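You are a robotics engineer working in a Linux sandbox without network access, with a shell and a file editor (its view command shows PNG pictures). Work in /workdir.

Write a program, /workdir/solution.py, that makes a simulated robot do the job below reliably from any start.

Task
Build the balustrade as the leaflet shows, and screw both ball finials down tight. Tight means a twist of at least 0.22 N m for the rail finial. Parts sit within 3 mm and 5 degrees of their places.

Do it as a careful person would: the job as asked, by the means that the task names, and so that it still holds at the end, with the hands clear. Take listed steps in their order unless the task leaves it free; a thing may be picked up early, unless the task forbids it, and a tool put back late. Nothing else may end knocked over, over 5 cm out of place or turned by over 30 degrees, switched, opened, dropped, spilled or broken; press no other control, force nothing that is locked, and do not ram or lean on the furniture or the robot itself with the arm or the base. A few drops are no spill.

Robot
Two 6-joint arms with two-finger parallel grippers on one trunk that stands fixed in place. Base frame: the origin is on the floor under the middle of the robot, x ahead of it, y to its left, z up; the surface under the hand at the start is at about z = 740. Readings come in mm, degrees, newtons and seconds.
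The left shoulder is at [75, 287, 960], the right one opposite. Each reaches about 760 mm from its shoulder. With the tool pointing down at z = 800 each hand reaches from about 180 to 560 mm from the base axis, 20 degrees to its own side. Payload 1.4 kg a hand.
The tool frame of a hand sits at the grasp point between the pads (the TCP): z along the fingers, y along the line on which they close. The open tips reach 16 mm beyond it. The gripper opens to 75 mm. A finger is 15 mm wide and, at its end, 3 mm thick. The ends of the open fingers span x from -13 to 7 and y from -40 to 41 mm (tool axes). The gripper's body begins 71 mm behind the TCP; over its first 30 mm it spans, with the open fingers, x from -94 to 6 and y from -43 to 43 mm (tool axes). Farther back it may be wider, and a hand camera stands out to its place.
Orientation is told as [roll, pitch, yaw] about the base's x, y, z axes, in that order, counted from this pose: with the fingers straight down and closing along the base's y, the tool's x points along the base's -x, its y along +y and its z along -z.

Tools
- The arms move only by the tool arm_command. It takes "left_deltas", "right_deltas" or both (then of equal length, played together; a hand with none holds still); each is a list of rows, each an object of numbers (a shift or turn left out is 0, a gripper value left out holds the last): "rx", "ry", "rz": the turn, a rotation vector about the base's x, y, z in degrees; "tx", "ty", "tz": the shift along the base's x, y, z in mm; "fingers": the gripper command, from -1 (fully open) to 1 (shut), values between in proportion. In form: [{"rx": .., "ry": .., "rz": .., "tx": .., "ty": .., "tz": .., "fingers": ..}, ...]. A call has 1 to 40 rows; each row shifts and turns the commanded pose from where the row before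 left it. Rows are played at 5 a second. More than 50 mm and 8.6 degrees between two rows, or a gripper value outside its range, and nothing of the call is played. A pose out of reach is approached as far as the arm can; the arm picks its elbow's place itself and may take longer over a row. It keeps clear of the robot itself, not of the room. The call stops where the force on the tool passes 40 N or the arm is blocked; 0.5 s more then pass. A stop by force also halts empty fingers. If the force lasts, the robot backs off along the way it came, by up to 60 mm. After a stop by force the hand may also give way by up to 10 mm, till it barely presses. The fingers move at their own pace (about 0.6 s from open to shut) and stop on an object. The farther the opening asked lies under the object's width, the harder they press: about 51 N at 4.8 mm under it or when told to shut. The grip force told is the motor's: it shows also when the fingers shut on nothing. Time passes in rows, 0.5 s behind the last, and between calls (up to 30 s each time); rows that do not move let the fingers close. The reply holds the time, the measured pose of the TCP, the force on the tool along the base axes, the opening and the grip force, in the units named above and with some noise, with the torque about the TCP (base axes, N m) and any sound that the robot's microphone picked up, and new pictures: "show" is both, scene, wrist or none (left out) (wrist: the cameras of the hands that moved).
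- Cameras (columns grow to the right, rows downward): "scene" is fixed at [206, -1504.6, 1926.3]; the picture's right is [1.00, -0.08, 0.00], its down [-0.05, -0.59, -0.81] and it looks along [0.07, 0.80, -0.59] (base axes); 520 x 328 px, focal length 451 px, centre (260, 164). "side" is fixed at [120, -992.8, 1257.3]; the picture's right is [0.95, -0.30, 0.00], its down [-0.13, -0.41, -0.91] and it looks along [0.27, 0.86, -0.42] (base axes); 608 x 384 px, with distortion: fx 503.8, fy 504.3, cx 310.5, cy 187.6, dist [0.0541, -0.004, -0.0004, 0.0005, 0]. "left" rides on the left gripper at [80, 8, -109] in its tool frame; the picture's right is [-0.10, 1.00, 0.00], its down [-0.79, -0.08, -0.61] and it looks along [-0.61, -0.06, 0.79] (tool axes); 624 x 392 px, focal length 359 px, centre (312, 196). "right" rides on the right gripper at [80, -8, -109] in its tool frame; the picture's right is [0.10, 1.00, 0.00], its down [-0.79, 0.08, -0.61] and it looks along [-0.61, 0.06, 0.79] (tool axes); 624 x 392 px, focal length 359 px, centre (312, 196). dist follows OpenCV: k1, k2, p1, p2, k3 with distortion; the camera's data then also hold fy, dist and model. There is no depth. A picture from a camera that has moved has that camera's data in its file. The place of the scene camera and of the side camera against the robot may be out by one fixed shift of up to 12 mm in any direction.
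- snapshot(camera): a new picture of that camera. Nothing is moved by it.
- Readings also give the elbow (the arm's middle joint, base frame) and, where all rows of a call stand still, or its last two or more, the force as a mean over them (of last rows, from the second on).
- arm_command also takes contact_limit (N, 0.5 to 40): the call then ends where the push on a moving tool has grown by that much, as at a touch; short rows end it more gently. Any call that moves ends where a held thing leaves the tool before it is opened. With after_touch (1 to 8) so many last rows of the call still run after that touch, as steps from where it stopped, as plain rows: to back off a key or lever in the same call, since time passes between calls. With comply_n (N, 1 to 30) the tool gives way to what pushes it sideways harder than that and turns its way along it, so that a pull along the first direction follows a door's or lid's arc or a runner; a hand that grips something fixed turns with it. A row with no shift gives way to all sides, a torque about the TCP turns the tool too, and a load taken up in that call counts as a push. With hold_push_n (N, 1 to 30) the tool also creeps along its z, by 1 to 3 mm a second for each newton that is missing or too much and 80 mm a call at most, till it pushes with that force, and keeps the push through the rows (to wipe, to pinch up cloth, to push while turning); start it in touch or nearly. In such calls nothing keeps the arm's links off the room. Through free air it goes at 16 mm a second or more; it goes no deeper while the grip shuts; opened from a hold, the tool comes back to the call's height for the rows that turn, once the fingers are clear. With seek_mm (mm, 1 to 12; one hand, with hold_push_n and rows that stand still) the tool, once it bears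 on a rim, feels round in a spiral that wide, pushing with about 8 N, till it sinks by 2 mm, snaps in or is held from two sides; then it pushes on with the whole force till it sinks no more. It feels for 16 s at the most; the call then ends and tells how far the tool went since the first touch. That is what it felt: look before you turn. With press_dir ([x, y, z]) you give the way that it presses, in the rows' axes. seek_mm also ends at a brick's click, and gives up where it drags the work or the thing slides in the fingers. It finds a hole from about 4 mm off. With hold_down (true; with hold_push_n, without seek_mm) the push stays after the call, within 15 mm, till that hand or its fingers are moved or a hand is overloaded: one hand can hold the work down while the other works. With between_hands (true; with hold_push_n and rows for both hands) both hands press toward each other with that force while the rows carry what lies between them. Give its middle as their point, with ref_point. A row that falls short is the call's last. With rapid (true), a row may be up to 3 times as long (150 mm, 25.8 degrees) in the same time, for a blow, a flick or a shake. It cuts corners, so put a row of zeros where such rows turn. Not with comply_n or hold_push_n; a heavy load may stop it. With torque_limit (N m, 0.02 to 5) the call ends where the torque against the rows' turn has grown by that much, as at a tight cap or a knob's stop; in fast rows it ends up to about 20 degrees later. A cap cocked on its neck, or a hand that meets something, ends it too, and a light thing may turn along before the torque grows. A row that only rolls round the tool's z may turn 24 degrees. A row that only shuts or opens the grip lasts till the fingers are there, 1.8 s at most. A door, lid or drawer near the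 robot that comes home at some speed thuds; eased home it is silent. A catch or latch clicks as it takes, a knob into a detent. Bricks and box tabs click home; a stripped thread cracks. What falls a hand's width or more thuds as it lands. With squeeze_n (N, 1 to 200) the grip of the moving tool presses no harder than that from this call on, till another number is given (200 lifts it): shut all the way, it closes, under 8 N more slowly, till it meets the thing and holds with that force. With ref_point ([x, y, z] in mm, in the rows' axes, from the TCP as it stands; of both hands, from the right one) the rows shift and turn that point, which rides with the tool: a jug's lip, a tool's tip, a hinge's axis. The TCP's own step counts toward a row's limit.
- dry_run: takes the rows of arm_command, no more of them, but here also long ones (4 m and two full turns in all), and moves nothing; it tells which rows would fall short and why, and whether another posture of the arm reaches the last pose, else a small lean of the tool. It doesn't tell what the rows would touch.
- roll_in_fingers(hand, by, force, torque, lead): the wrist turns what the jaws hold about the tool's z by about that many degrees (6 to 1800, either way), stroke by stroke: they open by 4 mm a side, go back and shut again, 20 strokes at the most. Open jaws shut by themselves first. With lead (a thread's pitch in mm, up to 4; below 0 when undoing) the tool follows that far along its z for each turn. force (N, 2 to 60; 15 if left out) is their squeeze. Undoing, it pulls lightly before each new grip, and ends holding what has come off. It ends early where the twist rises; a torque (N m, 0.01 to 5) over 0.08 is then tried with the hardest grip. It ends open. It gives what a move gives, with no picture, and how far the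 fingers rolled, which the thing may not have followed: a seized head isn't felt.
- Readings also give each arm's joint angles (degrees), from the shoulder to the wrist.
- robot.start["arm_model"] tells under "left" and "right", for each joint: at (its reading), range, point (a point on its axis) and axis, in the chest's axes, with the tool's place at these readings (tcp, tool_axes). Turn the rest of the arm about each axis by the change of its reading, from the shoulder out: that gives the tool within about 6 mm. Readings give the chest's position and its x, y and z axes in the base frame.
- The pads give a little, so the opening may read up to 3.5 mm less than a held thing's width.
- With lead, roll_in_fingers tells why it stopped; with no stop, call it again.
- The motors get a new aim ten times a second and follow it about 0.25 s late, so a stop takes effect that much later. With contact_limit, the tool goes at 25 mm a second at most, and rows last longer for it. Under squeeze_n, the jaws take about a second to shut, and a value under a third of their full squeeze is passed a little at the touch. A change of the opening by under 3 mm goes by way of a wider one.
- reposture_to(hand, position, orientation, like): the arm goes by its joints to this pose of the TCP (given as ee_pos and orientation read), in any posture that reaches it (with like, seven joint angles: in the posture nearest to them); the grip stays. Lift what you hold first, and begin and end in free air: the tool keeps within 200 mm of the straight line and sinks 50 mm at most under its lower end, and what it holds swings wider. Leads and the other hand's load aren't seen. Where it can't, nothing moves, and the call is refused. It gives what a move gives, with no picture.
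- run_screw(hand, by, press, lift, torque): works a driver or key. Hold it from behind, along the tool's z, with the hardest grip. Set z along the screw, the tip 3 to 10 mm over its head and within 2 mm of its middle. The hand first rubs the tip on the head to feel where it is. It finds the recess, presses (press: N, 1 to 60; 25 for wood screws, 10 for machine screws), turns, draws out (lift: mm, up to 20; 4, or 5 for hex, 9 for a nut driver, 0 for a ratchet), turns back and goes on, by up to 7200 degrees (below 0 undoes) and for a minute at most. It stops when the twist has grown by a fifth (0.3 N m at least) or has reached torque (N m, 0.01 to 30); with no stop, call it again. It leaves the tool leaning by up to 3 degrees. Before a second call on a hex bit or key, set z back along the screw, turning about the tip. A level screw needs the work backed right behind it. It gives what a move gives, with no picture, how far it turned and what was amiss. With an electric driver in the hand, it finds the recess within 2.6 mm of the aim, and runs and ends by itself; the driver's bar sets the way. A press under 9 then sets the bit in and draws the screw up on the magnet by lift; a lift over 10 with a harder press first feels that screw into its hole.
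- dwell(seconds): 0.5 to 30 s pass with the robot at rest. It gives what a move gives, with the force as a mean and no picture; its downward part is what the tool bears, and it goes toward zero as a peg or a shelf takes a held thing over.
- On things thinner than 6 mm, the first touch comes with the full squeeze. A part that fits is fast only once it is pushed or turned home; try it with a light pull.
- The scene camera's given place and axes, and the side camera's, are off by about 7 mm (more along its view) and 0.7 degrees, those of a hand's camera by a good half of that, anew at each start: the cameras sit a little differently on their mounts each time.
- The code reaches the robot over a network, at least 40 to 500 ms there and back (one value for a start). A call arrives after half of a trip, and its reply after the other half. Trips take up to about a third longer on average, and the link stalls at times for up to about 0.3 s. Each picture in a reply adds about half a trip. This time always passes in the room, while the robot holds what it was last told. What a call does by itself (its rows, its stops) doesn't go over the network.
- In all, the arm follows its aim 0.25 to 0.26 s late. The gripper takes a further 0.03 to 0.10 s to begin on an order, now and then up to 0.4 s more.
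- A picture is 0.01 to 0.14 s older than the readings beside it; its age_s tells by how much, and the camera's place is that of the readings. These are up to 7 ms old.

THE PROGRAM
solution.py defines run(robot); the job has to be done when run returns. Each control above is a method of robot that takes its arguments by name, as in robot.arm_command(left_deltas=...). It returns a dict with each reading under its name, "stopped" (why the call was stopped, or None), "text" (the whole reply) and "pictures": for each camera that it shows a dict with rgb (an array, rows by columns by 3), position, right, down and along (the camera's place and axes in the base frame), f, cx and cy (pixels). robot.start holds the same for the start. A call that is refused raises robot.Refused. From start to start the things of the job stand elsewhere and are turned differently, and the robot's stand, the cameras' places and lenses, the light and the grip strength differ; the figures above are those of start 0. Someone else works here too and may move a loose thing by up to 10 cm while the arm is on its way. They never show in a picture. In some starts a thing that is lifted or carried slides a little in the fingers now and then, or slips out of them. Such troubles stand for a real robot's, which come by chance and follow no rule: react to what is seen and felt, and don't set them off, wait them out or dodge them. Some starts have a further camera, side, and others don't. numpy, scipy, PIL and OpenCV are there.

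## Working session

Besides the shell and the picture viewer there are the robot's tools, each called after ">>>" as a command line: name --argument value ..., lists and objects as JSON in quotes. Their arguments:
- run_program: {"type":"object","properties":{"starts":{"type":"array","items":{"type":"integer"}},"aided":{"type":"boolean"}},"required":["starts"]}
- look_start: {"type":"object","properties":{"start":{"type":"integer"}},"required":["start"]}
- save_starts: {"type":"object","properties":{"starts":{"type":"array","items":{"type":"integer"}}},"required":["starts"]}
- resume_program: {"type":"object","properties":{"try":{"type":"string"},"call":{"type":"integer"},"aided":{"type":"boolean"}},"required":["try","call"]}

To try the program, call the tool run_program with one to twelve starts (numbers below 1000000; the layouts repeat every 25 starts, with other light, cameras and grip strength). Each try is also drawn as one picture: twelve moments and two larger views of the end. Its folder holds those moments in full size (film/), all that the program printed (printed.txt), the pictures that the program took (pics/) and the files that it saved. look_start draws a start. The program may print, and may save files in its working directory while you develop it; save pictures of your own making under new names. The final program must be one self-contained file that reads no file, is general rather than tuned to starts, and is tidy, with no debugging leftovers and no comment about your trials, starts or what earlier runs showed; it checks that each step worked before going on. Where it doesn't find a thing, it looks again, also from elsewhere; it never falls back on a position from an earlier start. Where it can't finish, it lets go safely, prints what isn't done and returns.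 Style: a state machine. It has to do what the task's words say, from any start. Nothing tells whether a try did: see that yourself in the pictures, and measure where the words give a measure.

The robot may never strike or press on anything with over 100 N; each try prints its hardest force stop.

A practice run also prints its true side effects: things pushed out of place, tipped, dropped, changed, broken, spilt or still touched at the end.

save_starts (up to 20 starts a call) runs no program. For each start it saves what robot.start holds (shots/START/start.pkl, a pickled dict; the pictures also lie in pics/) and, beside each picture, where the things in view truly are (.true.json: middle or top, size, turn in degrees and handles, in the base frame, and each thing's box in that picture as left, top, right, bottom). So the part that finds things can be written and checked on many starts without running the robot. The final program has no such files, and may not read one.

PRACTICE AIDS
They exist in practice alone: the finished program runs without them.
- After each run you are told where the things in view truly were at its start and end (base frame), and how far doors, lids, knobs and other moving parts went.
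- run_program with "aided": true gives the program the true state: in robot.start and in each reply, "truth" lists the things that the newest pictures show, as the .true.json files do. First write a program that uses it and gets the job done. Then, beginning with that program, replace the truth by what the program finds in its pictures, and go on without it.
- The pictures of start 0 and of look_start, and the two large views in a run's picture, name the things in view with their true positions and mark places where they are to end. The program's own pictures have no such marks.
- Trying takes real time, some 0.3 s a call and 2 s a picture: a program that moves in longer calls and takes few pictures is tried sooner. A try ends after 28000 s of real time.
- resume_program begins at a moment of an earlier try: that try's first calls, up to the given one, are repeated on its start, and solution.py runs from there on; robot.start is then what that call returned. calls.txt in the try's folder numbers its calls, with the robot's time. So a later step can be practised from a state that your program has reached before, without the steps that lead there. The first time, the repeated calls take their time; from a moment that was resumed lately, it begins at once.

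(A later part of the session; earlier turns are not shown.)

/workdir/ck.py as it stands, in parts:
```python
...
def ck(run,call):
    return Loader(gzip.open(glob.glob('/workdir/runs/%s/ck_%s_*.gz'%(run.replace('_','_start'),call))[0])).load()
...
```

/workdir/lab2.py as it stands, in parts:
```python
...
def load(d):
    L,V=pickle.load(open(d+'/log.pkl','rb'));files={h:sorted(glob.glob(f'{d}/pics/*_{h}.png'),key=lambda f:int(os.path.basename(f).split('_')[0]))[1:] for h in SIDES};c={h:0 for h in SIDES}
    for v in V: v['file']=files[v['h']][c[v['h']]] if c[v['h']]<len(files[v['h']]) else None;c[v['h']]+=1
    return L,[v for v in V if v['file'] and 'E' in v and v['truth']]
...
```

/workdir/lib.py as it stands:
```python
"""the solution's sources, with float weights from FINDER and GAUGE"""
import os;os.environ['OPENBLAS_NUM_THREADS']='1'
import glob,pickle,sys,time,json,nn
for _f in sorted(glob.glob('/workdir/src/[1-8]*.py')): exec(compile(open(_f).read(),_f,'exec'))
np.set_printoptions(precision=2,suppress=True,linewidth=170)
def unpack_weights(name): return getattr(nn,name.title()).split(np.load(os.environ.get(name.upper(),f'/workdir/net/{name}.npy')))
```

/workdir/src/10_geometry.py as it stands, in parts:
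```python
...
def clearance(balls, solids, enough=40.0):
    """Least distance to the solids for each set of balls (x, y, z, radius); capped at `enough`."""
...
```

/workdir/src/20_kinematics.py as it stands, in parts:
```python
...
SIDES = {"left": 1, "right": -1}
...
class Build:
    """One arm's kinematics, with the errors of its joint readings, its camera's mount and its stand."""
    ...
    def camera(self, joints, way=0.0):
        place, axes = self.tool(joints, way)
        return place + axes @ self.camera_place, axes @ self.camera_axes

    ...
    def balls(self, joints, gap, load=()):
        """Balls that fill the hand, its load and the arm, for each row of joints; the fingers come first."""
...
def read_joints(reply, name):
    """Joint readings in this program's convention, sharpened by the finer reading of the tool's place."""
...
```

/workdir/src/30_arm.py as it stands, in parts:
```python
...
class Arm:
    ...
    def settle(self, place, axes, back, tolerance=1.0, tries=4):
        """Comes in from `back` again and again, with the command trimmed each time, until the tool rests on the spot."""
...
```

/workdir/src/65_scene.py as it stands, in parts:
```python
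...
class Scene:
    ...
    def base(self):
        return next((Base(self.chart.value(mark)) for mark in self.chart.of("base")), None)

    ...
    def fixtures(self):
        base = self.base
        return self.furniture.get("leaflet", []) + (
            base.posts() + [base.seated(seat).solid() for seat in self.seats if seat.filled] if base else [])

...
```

```bash
cd /workdir && cat src/85_job.py; cat oracle.py; cat x1.py
```

```text
# ---------------------------------------------------------------- the state machine

class State(Enum):
    SURVEY = auto()
    TAKE_STOCK = auto()
    SEARCH = auto()
    PLACE_BASE = auto()
    CHOOSE = auto()
    PICK = auto()
    SET_DOWN = auto()
    FIT = auto()
    CHECK = auto()
    TIGHTEN = auto()
    RECOVER = auto()
    FINISH = auto()
    DONE = auto()


class Job:
    """Each state is the method of its name, and returns the next state."""

    PATIENCE = 60       # changes of state allowed between two finished seats
    MOST_PULLS = 14

    def __init__(self, robot):
        self.robot, self.arms = robot, [Arm(robot, name) for name in SIDES]
        self.arms[0].other, self.arms[1].other = self.arms[1], self.arms[0]
        self.scene = Scene(self.arms)
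        self.planner, self.towing, self.lookout = Planner(self.scene), Towing(self.scene), Lookout(self.scene)
        self.hands = Hands(self.scene, self.planner, self.lookout)
        self.state, self.patience = State.SURVEY, self.PATIENCE
        self.seat = self.move = self.inspected = None
        self.hint = np.array([350.0, 0, TABLE_Z])       # where to begin looking for what is missing
        self.searches = self.pulls = self.attempts = 0

    def advance(self):
        try:
            self.state = getattr(self, self.state.name.lower())()
        except (Trouble, self.robot.Refused) as trouble:
            print(f"Trouble: {trouble}.")
            self.state = State.RECOVER
        self.patience -= 1
        if self.patience < 0 and self.state is not State.DONE:
            self.state = State.FINISH

    def survey(self):
        for arm in self.arms:
            arm.anchor()
        self.lookout.survey()
        return State.TAKE_STOCK

    def take_stock(self):
        scene = self.scene
        if not scene.base:
            return State.SEARCH
        for seat in scene.open_seats():
            if seat.step == scene.step and seat.kind != "finial" and self.sits(scene.occupant(seat), seat):
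                self.fill(seat)
        self.seat = next((seat for seat in scene.seats if seat.kind == "finial" and seat.filled and not seat.tight), None)
        if self.seat:
            return State.TIGHTEN
        if not scene.open_seats():
            return State.FINISH
        if not scene.loose(scene.next_seat().kind) or (scene.missing() and self.searches < 6):
            return State.SEARCH
        awkward = self.towing.awkwardness(scene.base.pose[None])[0] > 0
        return State.PLACE_BASE if awkward and self.pulls < self.MOST_PULLS else State.CHOOSE

    def search(self):
        self.searches += 1
        self.patience += 1.5
        if not self.lookout.search(self.hint):
            self.scene.floor.searched[:] = False
            self.patience -= 20
        self.scene.fit_furniture()
        return State.TAKE_STOCK

    def place_base(self):
        self.pulls += 1
        self.hands.look_at_base(1)
        pull, blockers = self.towing.next_pull()
        self.patience = self.PATIENCE
        if blockers:
            self.move = self.planner.removal(blockers[0], self.scene.base.footing())
            return State.PICK
        if not pull:
            return State.CHOOSE
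        self.hands.tow(*pull)
        return State.TAKE_STOCK

    def choose(self):
        """Takes a close look at the next part, and then plans its move."""
        scene = self.scene
        self.seat = scene.next_seat()
        inspected, self.inspected = self.inspected, None
        for part in scene.loose(self.seat.kind):
            if part.marks == inspected:
                self.move = self.planner.route(part, self.seat)
                return State.PICK
        part, before = self.planner.part_for(self.seat), scene.chart.pictures
        for mark in part.marks:
            if mark in scene.chart.marks:
                self.lookout.inspect(scene.chart.value(mark))
        for mark in part.marks:
            mark.credit -= 1.0 * (mark.seen <= before)
        if min(mark.seen for mark in part.marks) > before:
            self.inspected = part.marks
        else:
            self.lose_track(part.centre)
        if part.kind == "rail":
            scene.fit_furniture()
        return State.TAKE_STOCK

    def pick(self):
        self.attempts = 0
        self.hands.pick(self.move)
        return State.SET_DOWN if self.move.rest else State.FIT

    def set_down(self):
        self.hands.set_down(self.move.arm, self.move.rest)
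        return State.TAKE_STOCK

    def fit(self):
        self.attempts += 1
        way = self.planner.way_in(self.move.arm, self.seat)
        if way is None or self.attempts > 5:
            return State.SET_DOWN
        return State.CHECK if self.hands.fit(self.move.arm, self.seat, *way, helped=self.attempts > 1) else State.FIT

    def sits(self, part, seat, higher=0.0):
        return bool(part) and min(mark.seen for mark in part.marks) >= 0 and -4 < part.centre[2] - TABLE_Z - seat.z < 4 + higher

    def look_at(self, seat):
        """The part that is seen on a seat's line, if any is in three tries."""
        scene, before = self.scene, self.scene.chart.pictures
        for _ in range(3):
            for _, point, _ in scene.base.seated(seat).landmarks()[:1 + (seat.kind == "rail")]:
                self.lookout.inspect(point, 35, across=scene.base.axes[:, 0])
            part = scene.occupant(seat)
            if part and min(mark.seen for mark in part.marks) > before:
                return part

    def fill(self, seat):
        seat.filled, self.patience = True, self.PATIENCE
        print(f"Step {seat.step}: the {seat.kind} is in place.")

    def check(self):
        """A part that was felt to go in counts as seated, unless it is seen to hang higher."""
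        part = self.look_at(self.seat)
        if part and not self.sits(part, self.seat, (THREAD_LENGTH + 2) * (self.seat.kind == "finial")):
            raise Trouble(f"the {self.seat.kind} is not down in its seat")
        self.fill(self.seat)
        return State.TAKE_STOCK

    def tighten(self):
        part = self.scene.occupant(self.seat) or self.look_at(self.seat)
        if not part:
            self.seat.filled = False
            raise Trouble("the finial is not on its stud")
        firm = self.hands.tighten(self.seat, part)
        part = self.look_at(self.seat)
        if not firm or (part and not self.sits(part, self.seat)):
            raise Trouble("the finial is not tight yet")
        self.seat.tight, self.patience = True, self.PATIENCE
        return State.TAKE_STOCK

    def lose_track(self, place):
        self.hint, self.searches = place, 0
        self.scene.floor.searched[:] = False

    def recover(self):
        self.inspected = None
        for arm in self.arms:
            lost = arm.held and not width_fits(arm.held.kind, arm.grip(SHUT))
            if lost:
                self.lose_track(arm.pose()[0])
                self.scene.let_go(arm)
            self.hands.withdraw(arm)
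            if lost:
                self.lookout.inspect(self.hint * FLAT + (TABLE_Z + 50) * UP, 50, (260, 330))
        if any(arm.held for arm in self.arms):
            return State.SET_DOWN if self.move.rest else State.FIT
        return State.TAKE_STOCK

    def finish(self):
        for arm in self.arms:
            with suppress(Trouble, self.robot.Refused):
                self.hands.withdraw(arm)
                if arm.held:
                    self.hands.set_down(arm, None)
                self.lookout.park(arm)
        for seat in self.scene.seats:
            if not seat.filled or (seat.kind == "finial" and not seat.tight):
                print(f"Not done: step {seat.step}, the {seat.kind} is not {'tight' if seat.filled else 'in place'}.")
        return State.DONE


def run(robot):
    job = Job(robot)
    while job.state is not State.DONE:
        job.advance()
_features=Chart.features;Chart.features=lambda s:[f for f in _features(s) if not f[0].carrier]
_inspect=Lookout.inspect
Lookout.inspect=lambda s,p,slope=65,distances=(170,230),across=0*UP:_inspect(s,p,slope+RANDOM.uniform(-18,18),np.array(distances)*RANDOM.uniform(.8,1.15),across*RANDOM.integers(2))
def oracle(r,hands,arm,*a):
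    p,A=arm.pose();e=err(arm.held.kind,p+A@arm.held.centre)@A*[1,0,1]
    if norm(e)>2.5:
        say('ORACLE',e);arm.held=hands.scene.marked(replace(arm.held,centre=arm.held.centre-e),arm,.3,1.)
hook(Hands,'study_load',after=oracle)
_allow=Scene.allow_sliding;Scene.allow_sliding=lambda s,arm,amount:None
def extra(r,job):
    for _ in range(1):
        with suppress(NoWay): job.lookout.inspect(job.scene.base.point(job.seat.x,job.seat.z+20),35,(200,300))
hook(Job,'check',after=extra)
def settle_test(job):
    arm=job.arms[0];out=[]
    for place,lean in(((520,-50,930),55),((330,130,850),25),((560,190,905),65)):
        place=np.array(place,float);axes=tool_axes(heading(place-arm.build.root)+10,lean);arm.travel(arm.build.solve(place+15*UP,axes),job.scene.solids(),gap=20);goal=arm.build.solve(place,axes)
        b=arm.build.burden(goal);f=FRICTION[0]+FRICTION[1]*abs(b);mid=goal+SAG[0]+SAG[1]*b;up=goal-arm.build.solve(place+15*UP,axes);way=np.where(up<0,-1.,1);swing=way*np.maximum(.8-abs(up),0)
        for m in 'ABCDE':
            for rep in range(5):
                arm.trim=np.zeros(6);t=REC.last['clock'];o=[]
                if m=='A': arm.settle(place,axes,15*UP,tries=1)
                if m=='B': arm.follow(goal-np.outer([1,1,1,.75,.5,.35,.22,.13,.07,.03,0],up)-np.outer([0,1,1,.5,.3,.2,.12,.07,.03,.01,0],swing),rest=1)
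                if m=='C':
                    arm.follow(goal-.4*way-np.outer([1,1,1,.6,.25,0],up)-np.outer([0,1,1,.5,0,0],swing),rest=1)
                    for _ in range(3):
                        o.append(arm.joints-goal);d=goal-arm.joints;arm.play([arm.command+d*(d*way>0)*.85],rest=1)
                    arm.goal=goal
                if m in'DE':
                    arm.follow(goal-np.outer([1,1,.5,0],up));amp=np.linspace(1.7,.5,14) if m=='D' else np.linspace(1.35,.65,8);c=mid+np.outer(amp*(-1.)**np.arange(1,len(amp)+1),f*[1,1,-1,1,1,1])
                    arm.play(np.vstack([np.repeat(c,1+(m=='E'),0),mid]))
                out.append((lean,m,arm.joints-goal,arm.pose()[0]-place,REC.last['clock']-t,o))
        arm.slide(place+15*UP)
    pickle.dump(out,open('settle.pkl','wb'))
def body_test(job):
    out=[]
    for arm in job.arms:
        job.lookout.engage(arm);arm.travel(mirrored(np.array([-35.,0,10,-30,0,0]),arm),job.scene.solids());n=0
        while n<130:
            T=mirrored(RANDOM.uniform([-100,-20,-50,-150,-70,-110],[30,80,60,-10,70,110],(4000,6)),arm);p,A=IDEAL[arm.name].tool(T);balls=IDEAL[arm.name].balls(T,50);c=clearance(balls,ROBOT_BODY,200)
            T=T[(c<40)&(c>-40)&(p[:,2]>745)&(A[:,2,2]<-.25)&(p[:,0]>100)]
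            for g in T[:130-n]:
                path=np.linspace(arm.command,g,41);p,A=IDEAL[arm.name].tool(path);steps=np.c_[np.diff(p,axis=0),turn_vector(A[1:]@inverse(A[:-1]))];n+=1
                try: out.append((arm.name,path,REC.dry_run(**{arm.name+'_deltas':[dict(zip(("tx","ty","tz","rx","ry","rz"),s)) for s in steps.tolist()]})['text']))
                except REC.Refused as e: out.append((arm.name,path,'refused '+str(e)))
    pickle.dump(out,open('body.pkl','wb'))
EXP={75:settle_test,78:body_test}.get(START)
LIGHT_SQUEEZE={82:25,90:10}.get(START,15)
def SETUP(job):
    S=job.scene.seats
    if START in(77,82,90):
        for s in S: s.step+=10*(s.step<6)+2*(s.step>6 and s.x>0)
    if START in(76,88,92,97):
        for s in S: s.step+=10*(s.step==2)
    if START in(83,91,96):
        for s in S: s.step+=10*(2<s.step<6)
    if START in(75,78):
        for s in S: s.step+=10*(s.step==2 or(2<s.step<6 and s.x!=(0 if START==75 else 60)))
_follow=Arm.follow
def follow(arm,goals,*a,**k):
    if REC.last['clock']>TMAX+150: raise RuntimeError('time')
    r=_follow(arm,goals,*a,**k)
    if REC.job.state is State.TIGHTEN and k.get('rest')==2:
        t=true('finial',arm.pose()[0]);say('|%.2f'%r[arm.name+'_moment'][2],t and '%d %d'%(t['centre'][2]-740,t['yaw']),*[l for l in r['text'].split('\n') if 'heard' in l])
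    return r
Arm.follow=follow
```

```bash
cd /workdir && cat devrun.py build.py; cat src/50_eye.py | head -60; cat net/*3.log
```

```text
import pickle,os,time,gzip,glob,traceback,builtins
np.set_printoptions(precision=1,suppress=True,linewidth=170)
SETUP=None;EXP=None;START=int(os.getcwd().split('start')[-1]) if 'start' in os.getcwd() else 0;MAXT=6;TMAX=4000;UNTIL=99
NAMES={'cover':'cover','rod':'plain','sleeve':'sleeve','cup':'cup','urn':'urn','bead':'bead','rail':'top rail','collar':'collar','finial':'finial','base':'base'}
LOG=[]
def say(*a): LOG.append(' '.join(str(x) for x in a))
class Rec:
    def __init__(s,robot): s.r=robot;s.start=s.last=robot.start;s.Refused=robot.Refused;s.log=[];s.n=0;s.views=[];s.job=None
    def __getattr__(s,n):
        def f(**k):
            s.n+=1;r=getattr(s.r,n)(**k);q={a:b for a,b in r.items() if a!='pictures'};q['wall']=time.time()
            s.log.append((s.n,n,{a:(len(b) if 'deltas' in a else b) for a,b in k.items()},q,s.job and s.job.state.name,s.job and {a.name:(a.command.copy(),a.goal.copy(),a.build.errors) for a in s.job.arms}))
            if 'clock' in r: s.last=r
            return r
        return f
def true(kind,near):
    T=[t for t in REC.last.get('truth') or [] if NAMES[kind] in t['name']]
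    return min(T,key=lambda t:norm(np.subtract(t['centre'],near)),default=None)
def err(kind,p):
    t=true(kind,p);return p-t['centre'] if t and norm(p-t['centre'])<60 else np.full(3,np.nan)
def rel(kind,seat,scene):
    t,b=true(kind,scene.base.point(seat.x,seat.top)),true('base',scene.base.point(0,100))
    if not(t and b): return ''
    A=about(2,b['yaw']);A=A*np.sign(A[:,0]@scene.base.axes[:,0]);d=(np.subtract(t['centre'],b['centre'])@A)[:2]-[seat.x,0]
    return f"true {d.round(1)} z{t['centre'][2]-740:.0f} t{t['tilt']:.0f}" if norm(d)<50 else ''
def hook(cls,name,before=None,after=None):
    f=getattr(cls,name);static=isinstance(cls.__dict__[name],staticmethod)
    def g(*a,**k):
        if before: before(*a,**k)
        r=f(*a,**k)
        if after: after(r,*a,**k)
        return r
    setattr(cls,name,staticmethod(g) if static else g)
def on_picture(v,arm):
    o=arm.other;v.rec=dict(h=arm.name,j=v.joints,way=v.way,gap=arm.gap,oj=o.joints,oway=o.leaning(),ogap=o.gap,truth=REC.last.get('truth'),call=REC.n,focal=v.focal,state=REC.job.state.name,clock=REC.last['clock']);REC.views.append(v.rec)
def on_absorb(r,chart,view,S):
    sc=REC.job.scene
    view.rec.update(E=np.array([a.build.errors for a in chart.arms]),S=[(s.kind,s.ray,s.distance,s.blur,s.axis,s.sense,s.quality) for s in S],
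        marks=[(m.kind,m.carrier and m.carrier.name,chart.value(m),chart.place(m),m.axis(),m.credit,m.seen==chart.pictures,chart.sigma(m)) for m in chart.marks],
        held={a.name:(a.held.kind,a.held.centre,a.held.axes) for a in chart.arms if a.held},filled=[s.filled for s in sc.seats])
    del view.rec['S'][40:]
def on_load(r,hands,arm,*a):
    p,A=arm.pose();h=arm.held;say('load',h.centre,'e',err(h.kind,p+A@h.centre),'seen',[m.seen-hands.scene.chart.pictures if m.seen>=0 else 'no' for m in h.marks])
def on_entry(hands,arm,*a): say('entry',rel(arm.held.kind,REC.job.seat,REC.job.scene))
hook(Arm,'picture',after=on_picture);hook(Chart,'absorb',after=on_absorb);hook(Hands,'study_load',after=on_load);hook(Hands,'lower',on_entry)
hook(Hands,'start_thread',lambda arm,*a:on_entry(0,arm))
hook(Hands,'wiggle',lambda arm,place,axes,r:say('WIGGLE',r,'%.1f'%(arm.pose()[0][2]-place[2])))
hook(Hands,'pick',lambda s,m:say(m.part.kind,m.arm.name[0].upper()+'%d'%round(np.degrees(np.arctan2(-m.grip.axes[0,2],-m.grip.axes[2,2]))),m.part.centre.round(),'t%d'%m.part.tilt,'REST' if m.rest else ''))
hook(Scene,'take_up',lambda s,arm,part:say('e',err(part.kind,part.centre),'gap',arm.gap))
hook(Hands,'fit',lambda s,arm,seat,t,drop,helped:say('x%d'%seat.x,'drop%d'%drop))
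hook(Hands,'release',lambda s,arm,*a:say('rel',rel(arm.held.kind,REC.job.seat,s.scene) if REC.job.state is State.FIT else ''))
hook(Hands,'tow',lambda s,arm,ax,end,pull:say('tow',arm.name,end,pull.round(),s.scene.base.pose,'->',towed(s.scene.base.pose,end,pull)),lambda r,s,*a:say('now',s.scene.base.pose))
hook(Job,'look_at',after=lambda p,job,seat:say('look',p and '%.1f'%(p.centre[2]-740),rel(seat.kind,seat,job.scene)))
class Saver(pickle.Pickler):
    def persistent_id(s,o):
        if isinstance(o,type) and globals().get(o.__name__) is o and o.__module__==__name__: return ('c',o.__name__)
        if isinstance(o,State): return ('s',o.name)
        if isinstance(o,Rec): return ('r',)
        if isinstance(o,Eye): return ('e',)
        if isinstance(o,np.ndarray) and o.size>1e5 and o.dtype==np.float32: return ('a',o.shape,o.astype('f2').tobytes())
class Loader(pickle.Unpickler):
    def persistent_load(s,p): return globals()[p[1]] if p[0]=='c' else State[p[1]] if p[0]=='s' else REC if p[0]=='r' else Eye() if p[0]=='e' else np.frombuffer(p[2],'f2').reshape(p[1]).astype('f')
def run(robot):
    global REC,print
    REC=Rec(robot);print=say;troubles=0;t0=time.process_time()
    if robot.start['clock']>1:
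        f=sorted(glob.glob('/workdir/runs/*/ck_*_%.1f.gz'%robot.start['clock']))[-1];job=Loader(gzip.open(f)).load();REC.n=int(f.split('_')[-2])
    else: job=Job(REC)
    REC.job=job;progress=None
    if SETUP: SETUP(job)
    try:
        while job.state is not State.DONE:
            st=job.state;job.advance();troubles+=any(x.startswith('Trouble') for x in LOG)
            if st is State.SURVEY and EXP: EXP(job)
            if LOG or st is State.SEARCH: builtins.print('%d/%d'%(REC.last['clock'],REC.n),st.name,*LOG,file=open('dev.txt','a'));LOG.clear()
            if job.state is State.TAKE_STOCK and progress!=(progress:=([(s.filled,s.tight) for s in job.scene.seats],job.pulls)):
                with gzip.open('ck_%d_%.1f.gz'%(REC.n,REC.last['clock']),'wb',1) as f: Saver(f).dump(job)
                pickle.dump((REC.log,REC.views),open('log.pkl','wb'))
            if troubles>MAXT or REC.last['clock']>TMAX or (job.scene.step or 0)>UNTIL or os.path.exists('/workdir/STOP'): break
    except Exception: builtins.print(*LOG,traceback.format_exc(),file=open('dev.txt','a'))
    pickle.dump((REC.log,REC.views),open('log.pkl','wb'))
    builtins.print('filled',sum(s.filled+s.tight for s in job.scene.seats),'troubles',troubles,'cpu %d'%(time.process_time()-t0))
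"""build.py [dev [NAME=value ...]] : joins the sources and the packed weights into solution.py"""
import glob,sys,os,lzma,base64,struct,textwrap,numpy as np,nn
def packed(name):
    f=f'net/{name}.npy';Q=float(open(f'net/{name}.q').read());out=b''
    for k,(w,b) in getattr(nn,name.title()).split(np.load(f)).items():
        s=max(float(w.std()*Q*(.15 if k in('stem','out') else .5 if len(w)==1 else 1)),float(abs(w).max())/127)
        out+=struct.pack('<8s3Hf',k.ljust(8).encode(),*w.shape,s)+b.astype('<f4').tobytes()+np.round(w/s).astype('i1').tobytes()
    t=base64.b85encode(lzma.compress(out,filters=[dict(id=lzma.FILTER_LZMA2,preset=9,lc=0,lp=0,pb=0)])).decode()
    return '\n'.join(t[i:i+120] for i in range(0,len(t),120))
text=''.join(open(f).read() for f in sorted(glob.glob('src/[0-8]*.py')))
if len(sys.argv)>1: text+='\n\n'+open('devrun.py').read()+'\n'+'\n'.join(open(a).read() if a.endswith('.py') else a for a in sys.argv[2:])+'\n'
text+='\n\n# ---------------------------------------------------------------- the two nets\' weights (int8, lzma, base 85)\n\nWEIGHTS = {\n'+''.join(f'    "{n}": """\n{packed(n)}\n""",\n' for n in('finder','gauge'))+'}\n'
open('solution.py','w').write(text);print(len(text),'chars')
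# ---------------------------------------------------------------- finding things in a picture

SURFACES = ("other", "table", "board", "rest", "holder", "leaflet", "frame")
# What can be sighted, with the half size (mm) to which its crop is scaled. A tip is a rod's end, an eye a rail's hole.
SPANS = {"cover": 26, "sleeve": 25, "cup": 24, "bead": 21, "urn": 31, "collar": 19, "finial": 24,
         "tip": 15, "stud": 14, "shoulder": 20, "hole": 14, "eye": 21}
SHEET, SHEET_FOCAL = (368, 544), 359.4     # the finder sees each picture in stereographic projection


@dataclass(eq=False)
class Sighting:
    """A round part's middle, or a feature of a rod, the base or the rail, in the camera's axes."""
    kind: str
    ray: np.ndarray
    distance: float
    blur: float         # likely error, as a share of the thing's span
    axis: np.ndarray
    sense: float        # how surely the axis points to the part's top
    quality: float


def fold(x, n=2):
    count, rows, columns, _ = x.shape
    return x.reshape(count, rows // n, n, columns // n, n, -1).swapaxes(2, 3).reshape(count, rows // n, columns // n, -1)


def unfold(x):
    count, rows, columns, _ = x.shape
    return x.reshape(count, rows, columns, 2, 2, -1).swapaxes(2, 3).reshape(count, 2 * rows, 2 * columns, -1)


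def encode(pictures, n):
    """Log brightness and coarser hue, in cells of n x n pixels."""
    light = np.log(pictures + np.float32(12)) - np.float32(4.5)
    grey = fold(light @ np.full((3, 1), 1 / 3, np.float32), n)
    hue = fold(light) @ np.tile(np.float32([[2.5, -3], [0, 6], [-2.5, -3]]) / 4, (4, 1)) - np.float32([0.8, 0])
    return np.concatenate([3 * grey - 2.3 * grey.mean(3, keepdims=True), fold(hue, n // 2)], 3)


def softmax(x):
    odds = np.exp(x - x.max(-1, keepdims=True))
    return odds / odds.sum(-1, keepdims=True)


def sheet_grid(step):
    rows, columns = (np.arange((step - 1) / 2, size, step) - (size - 1) / 2 for size in SHEET)
    return np.stack(np.meshgrid(columns, rows), -1)


def sheet_rays(spots):
    spots = spots / (2 * SHEET_FOCAL)
    return unit(np.concatenate([2 * spots, 1 - np.sum(spots ** 2, -1, keepdims=True)], -1))


def unpack_weights(name):
    """A net's layers by name: weights (taps, inputs, outputs) and biases."""
    data, layers, at = lzma.decompress(base64.b85decode("".join(WEIGHTS[name].split()))), {}, 0
    while at < len(data):
        label, *shape, step = struct.unpack_from("<8s3Hf", data, at)
        biases = np.frombuffer(data, np.float32, shape[2], at + 18)
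3435 items 241872 weights
41858 items 249888 weights
```

```bash
cd /workdir && cat > t.py <<'E'
import pickle,numpy as np
np.set_printoptions(precision=2,suppress=True,linewidth=170)
o=pickle.load(open('runs/015_start75/settle.pkl','rb'))
for lean in (55,25,65):
    for m in 'ABCDE':
        r=[x for x in o if x[0]==lean and x[1]==m]
        dj=np.array([x[2] for x in r]);ms=np.array([x[3] for x in r])
        print(lean,m,'dj',dj.mean(0),'sd',dj.std(0),'miss',ms.mean(0),'sd',ms.std(0),'t %.1f'%np.mean([x[4] for x in r]))
E
python3 t.py; cat lg.py; cat ck.py
```

```text
55 A dj [ 0.05  0.05 -0.32  0.05  0.16  0.32] sd [0.04 0.08 0.08 0.11 0.05 0.08] miss [1.84 0.68 1.88] sd [0.31 0.52 0.44] t 2.6
55 B dj [ 0.12  0.08 -0.42  0.12  0.03  0.16] sd [0.04 0.11 0.13 0.16 0.07 0.16] miss [2.36 0.95 2.16] sd [0.21 0.35 0.66] t 3.3
55 C dj [ 0.    0.02  0.19 -0.21 -0.02  0.12] sd [0.04 0.03 0.08 0.13 0.08 0.1 ] miss [ 0.35  1.04 -0.66] sd [0.33 0.16 0.58] t 5.6
55 D dj [ 0.18 -0.04 -0.38  0.46 -0.19 -0.  ] sd [0.04 0.11 0.16 0.2  0.05 0.08] miss [0.97 1.13 1.3 ] sd [0.44 0.73 2.05] t 5.4
55 E dj [ 0.07  0.34 -0.56  0.54 -0.02 -0.04] sd [0.09 0.14 0.19 0.16 0.05 0.04] miss [ 0.86  0.38 -1.42] sd [0.58 1.16 2.34] t 5.8
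25 A dj [-0.1   0.1  -0.6   0.25  0.19  0.25] sd [0.12 0.07 0.1  0.17 0.11 0.16] miss [ 1.83 -1.32  2.35] sd [0.58 0.57 0.18] t 2.5
25 B dj [-0.15  0.26 -0.96  0.62  0.19  0.33] sd [0.05 0.18 0.19 0.23 0.04 0.09] miss [ 1.94 -1.91  2.86] sd [0.15 0.51 0.35] t 3.1
25 C dj [-0.07  0.11  0.18 -0.24  0.21  0.25] sd [0.09 0.11 0.18 0.11 0.16 0.15] miss [-0.31  0.74 -0.98] sd [0.78 0.73 0.68] t 5.4
25 D dj [ 0.06  0.01 -0.59  0.72  0.14  0.13] sd [0.03 0.13 0.15 0.13 0.03 0.06] miss [0.66 0.47 1.92] sd [0.28 0.23 0.43] t 5.2
25 E dj [ 0.05  0.13 -0.89  1.21  0.2  -0.07] sd [0.05 0.1  0.19 0.11 0.07 0.11] miss [0.6  0.96 2.33] sd [0.65 0.35 0.42] t 5.6
65 A dj [-0.03 -0.15 -0.88  1.03  0.46  0.2 ] sd [0.08 0.03 0.15 0.28 0.07 0.06] miss [2.22 1.09 4.09] sd [0.12 0.61 0.09] t 2.5
65 B dj [-0.   -0.12 -1.15  1.33  0.42  0.12] sd [0.03 0.06 0.14 0.23 0.05 0.07] miss [2.87 1.09 4.63] sd [0.27 0.33 0.32] t 3.1
65 C dj [-0.01  0.    0.11 -0.15  0.24  0.12] sd [0.08 0.04 0.2  0.41 0.17 0.15] miss [-0.02  1.41  0.04] sd [0.36 0.72 0.27] t 5.6
65 D dj [ 0.   -0.32 -0.8   1.59  0.24  0.1 ] sd [0.04 0.2  0.23 0.15 0.01 0.06] miss [0.41 0.72 2.74] sd [0.75 0.39 0.98] t 5.2
65 E dj [-0.02 -0.33 -1.15  2.07  0.17 -0.06] sd [0.03 0.21 0.2  0.17 0.08 0.08] miss [0.9  0.19 3.63] sd [0.92 0.41 1.49] t 5.6
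"""lg.py run_start first last [kind] : one line per call"""
from lib import *
L,V=pickle.load(open(glob.glob(f'runs/{sys.argv[1]}*/log.pkl')[0],'rb'));a,b=int(sys.argv[2]),int(sys.argv[3]);kind=sys.argv[4] if len(sys.argv)>4 else None
np.set_printoptions(precision=1);t=0
for n,name,k,r,st,A in L:
    if a<=n<=b and 'clock' in r:
        h=k.get('hand') or('left' if 'left_deltas' in k else 'right');j=read_joints(r,h);cmd,goal,E=A[h];B=Build(SIDES[h],E);p=B.tool(j)[0]
        T=[x for x in r.get('truth') or [] if kind and kind in x['name']];T=min(T,key=lambda x:norm(p-x['centre']),default=None)
        print(n,'%.1fs'%(r['clock']-t),h[0],k.get(h+'_deltas',name),'P' if 'show' in k else '',p,'miss',p-B.tool(goal)[0],'dj',j-goal,'F',np.array(r[h+'_ft_force']).round(),'g',r[h+'_finger_gap'],*(([int(x) for x in T['centre']],T['tilt']) if T else ()),*((j,r['stopped'],[x for x in r['text'].split('\n') if 'reach' in x]) if r['stopped'] or 'reach' in r['text'] else ()))
    t=r.get('clock',t)
from lib import *
import gzip
class Dummy:
    class Refused(Exception): pass
class Loader(pickle.Unpickler):
    def persistent_load(s,p): return globals()[p[1]] if p[0]=='c' else State[p[1]] if p[0]=='s' else Dummy() if p[0]=='r' else None if p[0]=='e' else np.frombuffer(p[2],'f2').reshape(p[1]).astype('f')
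def ck(run,call):
    return Loader(gzip.open(glob.glob('/workdir/runs/%s/ck_%s_*.gz'%(run.replace('_','_start'),call))[0])).load()
def plan(job,extra=(),sc=.8):
    S=job.scene;ev={k:S.floor.evidence(k) for k in PIECES};im=np.full(ev['table'].shape+(3,),60.)
    for k,c in(('table',(120,150,180)),('board',(150,220,240)),('rest',(90,90,200)),('holder',(200,120,60)),('leaflet',(255,255,255))): im[ev[k]>.3]=c
    im=cv2.resize(im.astype('B'),None,fx=4*sc,fy=4*sc,interpolation=0);P=lambda p:np.int32((np.asarray(p)[...,:2]-Floor.GRID[0,0]+2)*sc)
    def box(s,c):
        if s.radius and s.radius==s.half[0] and abs(s.axes[2,2])>.9: cv2.circle(im,tuple(P(s.centre)),int(s.radius*sc),c)
        else: cv2.polylines(im,[cv2.convexHull(P(s.centre+(np.array(np.meshgrid([-1,1],[-1,1],[-1,1])).reshape(3,-1).T*s.half)@s.axes.T))],1,c)
    for s in S.floors()[1:]+ROBOT_BODY: box(s,(0,0,0))
    for s in S.things(): box(s,(0,0,255))
    for s in extra: box(s,(0,160,0))
    return np.rot90(im[:,::-1][::-1],-1)[:,::-1][int(150*sc):int(1060*sc),int(200*sc):int(1600*sc)].copy()
if __name__=='__main__':
    cv2.imwrite('v/t.png',np.vstack([plan(ck(*a.split(':')),sc=.6) for a in sys.argv[1:]]))
```

```bash
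cd /workdir && cat ed.py lib.py | head -60; tail -n 12 runs/015_start76/dev.txt | cut -c1-260; python3 lg.py 015_start76 300 314 base
```

```text
import glob
def sub(n,*pairs):
    p=glob.glob(f'/workdir/src/{n}*.py')[0] if isinstance(n,int) else '/workdir/'+n;s=open(p).read()
    for a,b in zip(pairs[::2],pairs[1::2]):
        assert s.count(a)==1,(n,s.count(a),a);s=s.replace(a,b)
    open(p,'w').write(s)
"""the solution's sources, with float weights from FINDER and GAUGE"""
import os;os.environ['OPENBLAS_NUM_THREADS']='1'
import glob,pickle,sys,time,json,nn
for _f in sorted(glob.glob('/workdir/src/[1-8]*.py')): exec(compile(open(_f).read(),_f,'exec'))
np.set_printoptions(precision=2,suppress=True,linewidth=170)
def unpack_weights(name): return getattr(nn,name.title()).split(np.load(os.environ.get(name.upper(),f'/workdir/net/{name}.npy')))
571/209 FIT x-60 drop0 load [7.3 0.  6.2] e [-0.6 -1.9 -0.6] seen ['no'] entry true [1. 0.] z206 t0 rel true [1. 0.] z63 t1
581/213 CHECK look 62.1 true [-0.  0.] z63 t0 Step 4: the sleeve is in place.
619/223 PICK sleeve R55 [216. 114. 763.] t0  e [0.5 0.7 0.2] gap 21.8
667/241 FIT x60 drop0 load [ 9.7  0.  13.5] e [-0.  -0.7  0.5] seen ['no'] entry true [-0. -1.] z206 t0 rel true [ 0. -0.] z63 t0
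674/245 CHECK look 62.9 true [ 0. -0.] z63 t0 Step 4: the sleeve is in place.
696/254 PICK urn R60 [ 488. -407.  786.] t0  e [ 0.2 -0.6 -0.1] gap 44.2
740/272 FIT x0 drop0 load [2.  0.  4.5] e [-0.9 -1.   0.1] seen ['no'] entry true [ 1. -2.] z214 t1 rel true [-0. -1.] z101 t1
749/276 CHECK look 100.7 true [0. 0.] z101 t0 Step 5: the urn is in place.
768/284 PICK bead R35 [ 380. -504.  756.] t0  e [-1.2  0.1  0.5] gap 37.8
794/292 FIT x-60 drop30 load [0.7 0.  7.1] e [-0.2 -0.4 -1.1] seen ['no']
827/304 SET_DOWN load [0.7 0.  7.1] e [-0.9 -0.2 -0.4] seen ['no'] rel 
845/312 CHOOSE Trouble: the right arm was held up: stopped in row 9 (right hand): the arm was blocked; the commanded pose is now the measured one.
300 7.1s l 29  [ 156.8  595.7 1154.2] miss [0.1 0.3 3.4] dj [-0.1  0.5 -1.3  0.8  0.1 -0.1] F [-0. -2. -3.] g 0.0 [467, -37, 844] 0
301 2.6s r 9  [336.9  58.2 772.4] miss [-0.3  0.6  1.7] dj [ 0.1 -0.3  0.   0.1 -0.2  0. ] F [ 1. -1.  1.] g 37.8 [467, -37, 844] 0
302 1.9s r 5  [337.1  58.5 762. ] miss [-0.   0.9  0.9] dj [ 0.1 -0.1  0.1 -0.2 -0.2  0. ] F [2. 0. 1.] g 37.8 [467, -37, 844] 0
303 1.7s r 4  [337.5  58.6 762.5] miss [0.3 0.2 0.5] dj [-0.  -0.1 -0.   0.  -0.   0. ] F [ 1. -0. -0.] g 53.8 [467, -37, 844] 0
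304 1.9s r 4  [339.6  57.7 808.2] miss [ 2.5 -0.7  0.9] dj [-0.3 -0.2  0.5 -1.   0.   0.2] F [ 0.  0. -2.] g 53.8 [467, -37, 844] 0
305 5.0s r 20  [434.3 -29.1 853.2] miss [-3.  60.1 53.8] dj [ 4.8 -3.7 -3.1 -1.1  9.5  4.4] F [-7. 12. 13.] g 0.0 [521, -95, 844] 0
306 1.1s r 1 P [435.7 -30.4 853.1] miss [-1.6 58.8 53.7] dj [ 4.6 -3.7 -3.1 -1.1  9.5  4.1] F [-8. 11. 14.] g 0.0 [523, -98, 844] 0
307 2.7s r 7  [429.2 -72.9 817.3] miss [-12.7  18.5   3.7] dj [ 1.8 -0.2  0.1  0.5  3.1  1.3] F [ 1.  6. -1.] g 0.0 [523, -98, 844] 0
308 1.0s r 1 P [429.3 -73.4 817.2] miss [-12.7  18.    3.5] dj [ 1.8 -0.2  0.1  0.4  2.9  1.4] F [ 2.  6. -0.] g 0.0 [523, -98, 844] 0
309 3.3s r 10  [ 393.  -341.8  806.7] miss [ 0.5 -3.6  0.7] dj [-0.4  0.3 -0.7  0.7 -0.3  0.3] F [ 3. -0. -1.] g 0.0 [527, -122, 844] 0
310 1.1s r 1 P [ 393.2 -341.9  806.6] miss [ 0.6 -3.7  0.5] dj [-0.4  0.3 -0.7  0.6 -0.3  0.4] F [ 4. -1. -1.] g 0.0 [527, -122, 844] 0
311 2.8s r 14  [ 432.3 -163.9  816.7] miss [  80.2 -213.5   -4.4] dj [-30.6  -6.3  13.1  -2.7  -2.2  14. ] F [-1.  3. -1.] g 0.0 [531, -110, 844] 0 [ 10.5  41.1  -1.  -35.6   7.6 -78.1] stopped in row 9 (right hand): the arm was blocked; the commanded pose is now the measured one []
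312 1.2s r reposture_to  [ 431.8 -163.6  816.8] miss [-0.5  0.3  0.1] dj [ 0.1 -0.1  0.1  0.  -0.   0. ] F [-1. -1. -0.] g 0.0 [531, -110, 844] 0
313 1.7s l 4  [ 157.1  596.4 1155.3] miss [ 1.2 -0.2  0.5] dj [-0.3 -0.  -0.  -0.1  0.  -0.1] F [-1.  0. -1.] g 12.2 [531, -110, 844] 0
314 1.0s l 1  [ 157.2  596.4 1155.3] miss [ 1.3 -0.3  0.4] dj [-0.3 -0.  -0.  -0.1  0.  -0.1] F [0. 0. 0.] g 12.2 [531, -110, 844] 0
```

```bash
cd /workdir && ls runs/015_start76 | head -30; cat > t.py <<'E'
from ck import *
L,V=pickle.load(open('runs/015_start76/log.pkl','rb'))
job=ck('015_76',276);S=job.scene
for n,name,k,r,st,A in L:
    if 303<=n<=311:
        cmd,goal,E=A['right'];j=read_joints(r,'right');B=Build(-1,E)
        print(n,k,'goal',goal,'j',j,'clear goal',clearance(B.balls(goal[None],0),S.fixtures(),100),'actual',clearance(B.balls(j[None],0),S.fixtures(),100))
for v in V:
    if 290<v['call']<311: print(v['call'],v['h'],[(m[0],m[2].round(),round(m[5],1),m[6]) for m in v['marks'] if m[0] in('base','bead')])
print(S.base.pose)
E
python3 t.py
```

```text
calls.txt
ck_126_345.0.gz
ck_181_496.9.gz
ck_213_581.0.gz
ck_245_674.5.gz
ck_276_749.1.gz
ck_42_108.9.gz
ck_72_195.0.gz
ck_98_265.8.gz
dev.txt
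film
film.png
log.pkl
pics
printed.txt
solution.py
303 {'right_deltas': 4} goal [ 54.6   37.08  23.05 -95.23  -8.5  -15.6 ] j [ 54.58  37.03  23.01 -95.2   -8.51 -15.6 ] clear goal [70.63] actual [70.37]
304 {'right_deltas': 4} goal [ 54.44  30.33  21.17 -86.61  -8.41 -15.47] j [ 54.14  30.08  21.69 -87.6   -8.39 -15.3 ] clear goal [70.68] actual [69.28]
305 {'right_deltas': 20} goal [ 17.04  53.53 -15.91 -30.62  18.23 -73.48] j [ 21.85  49.8  -18.99 -31.68  27.69 -69.1 ] clear goal [-27.67] actual [-19.69]
306 {'right_deltas': 1, 'show': 'wrist'} goal [ 17.04  53.53 -15.91 -30.62  18.23 -73.48] j [ 21.62  49.83 -19.01 -31.72  27.7  -69.4 ] clear goal [-27.67] actual [-18.66]
307 {'right_deltas': 7} goal [ 23.36  47.68 -14.45 -32.44  -0.96 -68.64] j [ 25.16  47.47 -14.4  -31.98   2.19 -67.3 ] clear goal [-20.05] actual [-27.9]
308 {'right_deltas': 1, 'show': 'wrist'} goal [ 23.36  47.68 -14.45 -32.44  -0.96 -68.64] j [ 25.18  47.45 -14.36 -31.99   1.99 -67.2 ] clear goal [-20.05] actual [-27.77]
309 {'right_deltas': 10} goal [-16.96  34.18  14.23 -42.34   6.7  -61.49] j [-17.38  34.48  13.5  -41.69   6.41 -61.2 ] clear goal [100.] actual [100.]
310 {'right_deltas': 1, 'show': 'wrist'} goal [-16.96  34.18  14.23 -42.34   6.7  -61.49] j [-17.38  34.48  13.52 -41.77   6.41 -61.1 ] clear goal [100.] actual [100.]
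311 {'right_deltas': 14} goal [ 41.14  47.46 -14.12 -32.92   9.82 -92.08] j [ 10.54  41.13  -0.98 -35.6    7.61 -78.1 ] clear goal [12.69] actual [-21.55]
291 left [('bead', array([ 448., -305.,  772.]), 3.0, False), ('bead', array([466., -38., 791.]), np.float64(2.5), False), ('bead', array([1., 0., 7.]), 1.0, False), ('base', array([444., 218., -82.]), 3.0, True)]
294 right [('bead', array([ 448., -305.,  772.]), 3.0, False), ('bead', array([466., -38., 791.]), np.float64(2.5), False), ('bead', array([1., 0., 7.]), 1.0, False), ('base', array([444., 218., -82.]), 3.0, False)]
296 left [('bead', array([ 448., -305.,  772.]), 3.0, True), ('bead', array([466., -38., 790.]), 3.0, True), ('bead', array([1., 0., 7.]), 1.0, False), ('base', array([444., 218., -82.]), 3.0, True)]
297 right [('bead', array([ 448., -305.,  772.]), 3.0, False), ('bead', array([466., -38., 790.]), 3.0, False), ('bead', array([1., 0., 7.]), 1.0, False), ('base', array([444., 218., -82.]), 3.0, False)]
299 left [('bead', array([ 448., -305.,  772.]), 3.0, True), ('bead', array([466., -38., 790.]), np.float64(2.4), False), ('bead', array([1., 0., 7.]), 1.0, False), ('base', array([444., 217., -82.]), 3.0, True)]
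306 right [('bead', array([ 448., -305.,  772.]), 3.0, False), ('bead', array([466., -38., 790.]), np.float64(2.4), False), ('base', array([444., 217., -82.]), 3.0, False), ('bead', array([340.,  60., 756.]), 0.5, False)]
308 right [('bead', array([ 448., -305.,  772.]), np.float64(2.3), False), ('bead', array([466., -38., 790.]), np.float64(1.4), False), ('base', array([444., 217., -82.]), 3.0, False), ('bead', array([340.,  60., 756.]), 0.5, False), ('bead', array([ 453., -329.,  770.]), np.float32(1.0), True)]
310 right [('bead', array([ 448., -305.,  772.]), np.float64(0.7), False), ('bead', array([466., -38., 790.]), np.float64(0.4), False), ('base', array([444., 217., -82.]), 3.0, False), ('bead', array([340.,  60., 756.]), 0.5, False), ('bead', array([ 459., -353.,  757.]), np.float32(2.0), True)]
[466.53 -36.78 -88.44]
```

```bash
cd /workdir && cat > t.py <<'E'
from ck import *
L,V=pickle.load(open('runs/015_start76/log.pkl','rb'))
for v in V:
    if 260<v['call']<297:
        B=Build(SIDES[v['h']],v['E'][int(v['h']=='right')]);p,A=B.camera(v['j'],v['way'])
        print(v['call'],v['h'],v['state'],'eye',p.round(),[(m[0],m[2].round(),round(float(m[5]),1),m[6]) for m in v['marks'] if m[0] in('base','hole','stud','shoulder')])
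        print('     S',[(s[0],(p+A@s[1]*s[2]).round(),round(float(s[6]),2)) for s in v['S'] if s[0] in('hole','stud','shoulder','bead','cup') and s[6]>.4])
E
python3 t.py | sed 's/array//g'; python3 vw.py 015_76:286:297
```

```text
261 left FIT eye [ 410.  195. 1003.] [('base', ([466., -37., -89.]), 3.0, True), ('stud', ([465.,  92., 932.]), 1.8, False), ('shoulder', ([548.,  63., 967.]), 1.0, False), ('shoulder', ([412.,   5., 971.]), 0.7, False), ('shoulder', ([568., 189., 999.]), 0.5, False), ('shoulder', ([350., 151., 942.]), 0.6, False), ('shoulder', ([388., 183., 936.]), 0.6, False), ('shoulder', ([366., 108., 952.]), 0.5, False), ('shoulder', ([405., 299., 907.]), 0.7, False), ('shoulder', ([ 562., -205.,  870.]), 1.3, False), ('hole', ([434., 283., 780.]), 0.8, False), ('shoulder', ([564., 165., 940.]), 0.6, False), ('stud', ([484., 140., 908.]), 1.0, False), ('shoulder', ([439., -43., 947.]), 1.4, False), ('shoulder', ([584., 213., 854.]), 0.9, False)]
     S [('bead', ([ 448., -309.,  770.]), 1.0), ('stud', ([468.,  79., 944.]), 1.0), ('shoulder', ([460., -91., 924.]), 0.99), ('bead', ([ 379., -500.,  758.]), 0.85)]
274 right CHECK eye [268. -81. 918.] [('base', ([466., -37., -89.]), 3.0, False), ('stud', ([465.,  92., 932.]), 1.8, False), ('shoulder', ([548.,  63., 967.]), 1.0, False), ('shoulder', ([412.,   5., 971.]), 0.7, False), ('shoulder', ([568., 189., 999.]), 0.5, False), ('shoulder', ([350., 151., 942.]), 0.6, False), ('shoulder', ([388., 183., 936.]), 0.6, False), ('shoulder', ([366., 108., 952.]), 0.5, False), ('shoulder', ([405., 298., 907.]), 0.7, False), ('shoulder', ([ 562., -205.,  870.]), 1.3, False), ('hole', ([434., 283., 780.]), 0.8, False), ('shoulder', ([564., 165., 940.]), 0.6, False), ('stud', ([484., 140., 908.]), 1.0, False), ('shoulder',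 ([439., -43., 947.]), 1.4, False), ('shoulder', ([583., 214., 854.]), 0.9, False)]
     S [('bead', ([444., -42., 807.]), 0.87)]
276 right CHECK eye [ 382. -106.  984.] [('base', ([467., -37., -88.]), 3.0, False), ('stud', ([465.,  92., 932.]), 1.8, False), ('shoulder', ([548.,  63., 967.]), 1.0, False), ('shoulder', ([412.,   5., 971.]), 0.7, False), ('shoulder', ([568., 189., 999.]), 0.5, False), ('shoulder', ([350., 151., 942.]), 0.6, False), ('shoulder', ([388., 183., 935.]), 0.6, False), ('shoulder', ([366., 108., 952.]), 0.5, False), ('shoulder', ([405., 299., 907.]), 0.7, False), ('shoulder', ([ 562., -205.,  870.]), 1.3, False), ('hole', ([434., 283., 780.]), 0.8, False), ('shoulder', ([564., 165., 940.]), 0.6, False), ('stud', ([484., 140., 908.]), 1.0, False), ('shoulder', ([439., -43., 947.]), 1.4, False), ('shoulder', ([583., 214., 854.]), 0.0, False)]
     S [('bead', ([471., -34., 779.]), 1.0)]
278 right CHOOSE eye [ 341. -366.  917.] [('base', ([467., -37., -88.]), 3.0, False), ('stud', ([465.,  92., 932.]), 1.8, False), ('shoulder', ([548.,  63., 967.]), 1.0, False), ('shoulder', ([412.,   5., 971.]), 0.7, False), ('shoulder', ([568., 189., 999.]), 0.5, False), ('shoulder', ([350., 151., 942.]), 0.6, False), ('shoulder', ([388., 183., 935.]), 0.6, False), ('shoulder', ([366., 108., 952.]), 0.5, False), ('shoulder', ([405., 299., 907.]), 0.7, False), ('shoulder', ([ 562., -205.,  870.]), 1.3, False), ('hole', ([434., 283., 780.]), 0.8, False), ('shoulder', ([564., 165., 940.]), 0.6, False), ('stud', ([484., 140., 908.]), 1.0, False), ('shoulder', ([439., -43., 947.]), 1.4, False), ('shoulder', ([583., 214., 854.]), 0.0, False)]
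     S [('bead', ([ 380., -503.,  757.]), 1.0)]
280 right PICK eye [ 356. -373.  855.] [('base', ([467., -37., -88.]), 3.0, False), ('stud', ([465.,  92., 932.]), 1.8, False), ('shoulder', ([548.,  63., 967.]), 1.0, False), ('shoulder', ([412.,   5., 971.]), 0.7, False), ('shoulder', ([568., 189., 999.]), 0.5, False), ('shoulder', ([350., 151., 942.]), 0.6, False), ('shoulder', ([388., 183., 935.]), 0.6, False), ('shoulder', ([366., 108., 952.]), 0.5, False), ('shoulder', ([405., 299., 907.]), 0.7, False), ('shoulder', ([ 562., -205.,  870.]), 1.3, False), ('hole', ([434., 283., 780.]), 0.8, False), ('shoulder', ([564., 165., 940.]), 0.6, False), ('stud', ([484., 140., 908.]), 1.0, False), ('shoulder', ([439., -43., 947.]), 1.4, False), ('shoulder', ([583., 214., 854.]), 0.0, False)]
     S [('bead', ([ 380., -502.,  758.]), 1.0)]
286 right FIT eye [ 422. -102. 1011.] [('base', ([445., 219., -81.]), 3.0, True)]
     S [('bead', ([466.,  28., 957.]), 1.0), ('hole', ([435., 276., 784.]), 0.95)]
288 left FIT eye [ 386.  247. 1001.] [('base', ([446., 212., -82.]), 3.0, True), ('stud', ([ 469., -156.,  949.]), 1.0, True), ('shoulder', ([ 469., -152.,  907.]), 1.0, True)]
     S [('bead', ([ 448., -308.,  770.]), 1.0), ('stud', ([463.,  91., 950.]), 1.0), ('stud', ([ 467., -148.,  950.]), 1.0), ('shoulder', ([467.,  79., 901.]), 0.99), ('shoulder', ([ 463., -124.,  914.]), 0.97), ('bead', ([464.,  28., 960.]), 0.92)]
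289 right FIT eye [ 422. -101. 1012.] [('base', ([444., 218., -82.]), 3.0, True), ('stud', ([ 469., -153.,  949.]), 1.0, False), ('shoulder', ([ 469., -150.,  907.]), 1.0, False)]
     S [('bead', ([466.,  29., 957.]), 1.0), ('hole', ([435., 271., 785.]), 0.96)]
291 left FIT eye [487. 241. 998.] [('base', ([444., 218., -82.]), 3.0, True), ('stud', ([ 469., -153.,  949.]), 1.0, False), ('shoulder', ([ 469., -150.,  907.]), 1.0, False)]
     S [('shoulder', ([457.,  32., 876.]), 0.65), ('bead', ([465.,  18., 959.]), 0.64)]
294 right SET_DOWN eye [245. -32. 856.] [('base', ([444., 218., -82.]), 3.0, False), ('stud', ([ 469., -153.,  949.]), 1.0, False), ('shoulder', ([ 469., -150.,  907.]), 1.0, False), ('shoulder', ([463.,  22., 824.]), 0.8, True)]
     S [('bead', ([342.,  63., 799.]), 0.99), ('shoulder', ([463.,  22., 824.]), 0.79)]
296 left SET_DOWN eye [352. 273. 941.] [('base', ([444., 218., -82.]), 3.0, True), ('stud', ([ 469., -153.,  949.]), 1.0, False), ('shoulder', ([ 469., -150.,  907.]), 1.0, False), ('shoulder', ([463.,  23., 824.]), 0.8, False)]
     S [('bead', ([ 449., -313.,  769.]), 1.0), ('shoulder', ([508.,  28., 898.]), 0.99), ('bead', ([339.,  71., 810.]), 0.96), ('bead', ([475., -68., 774.]), 0.76)]
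```

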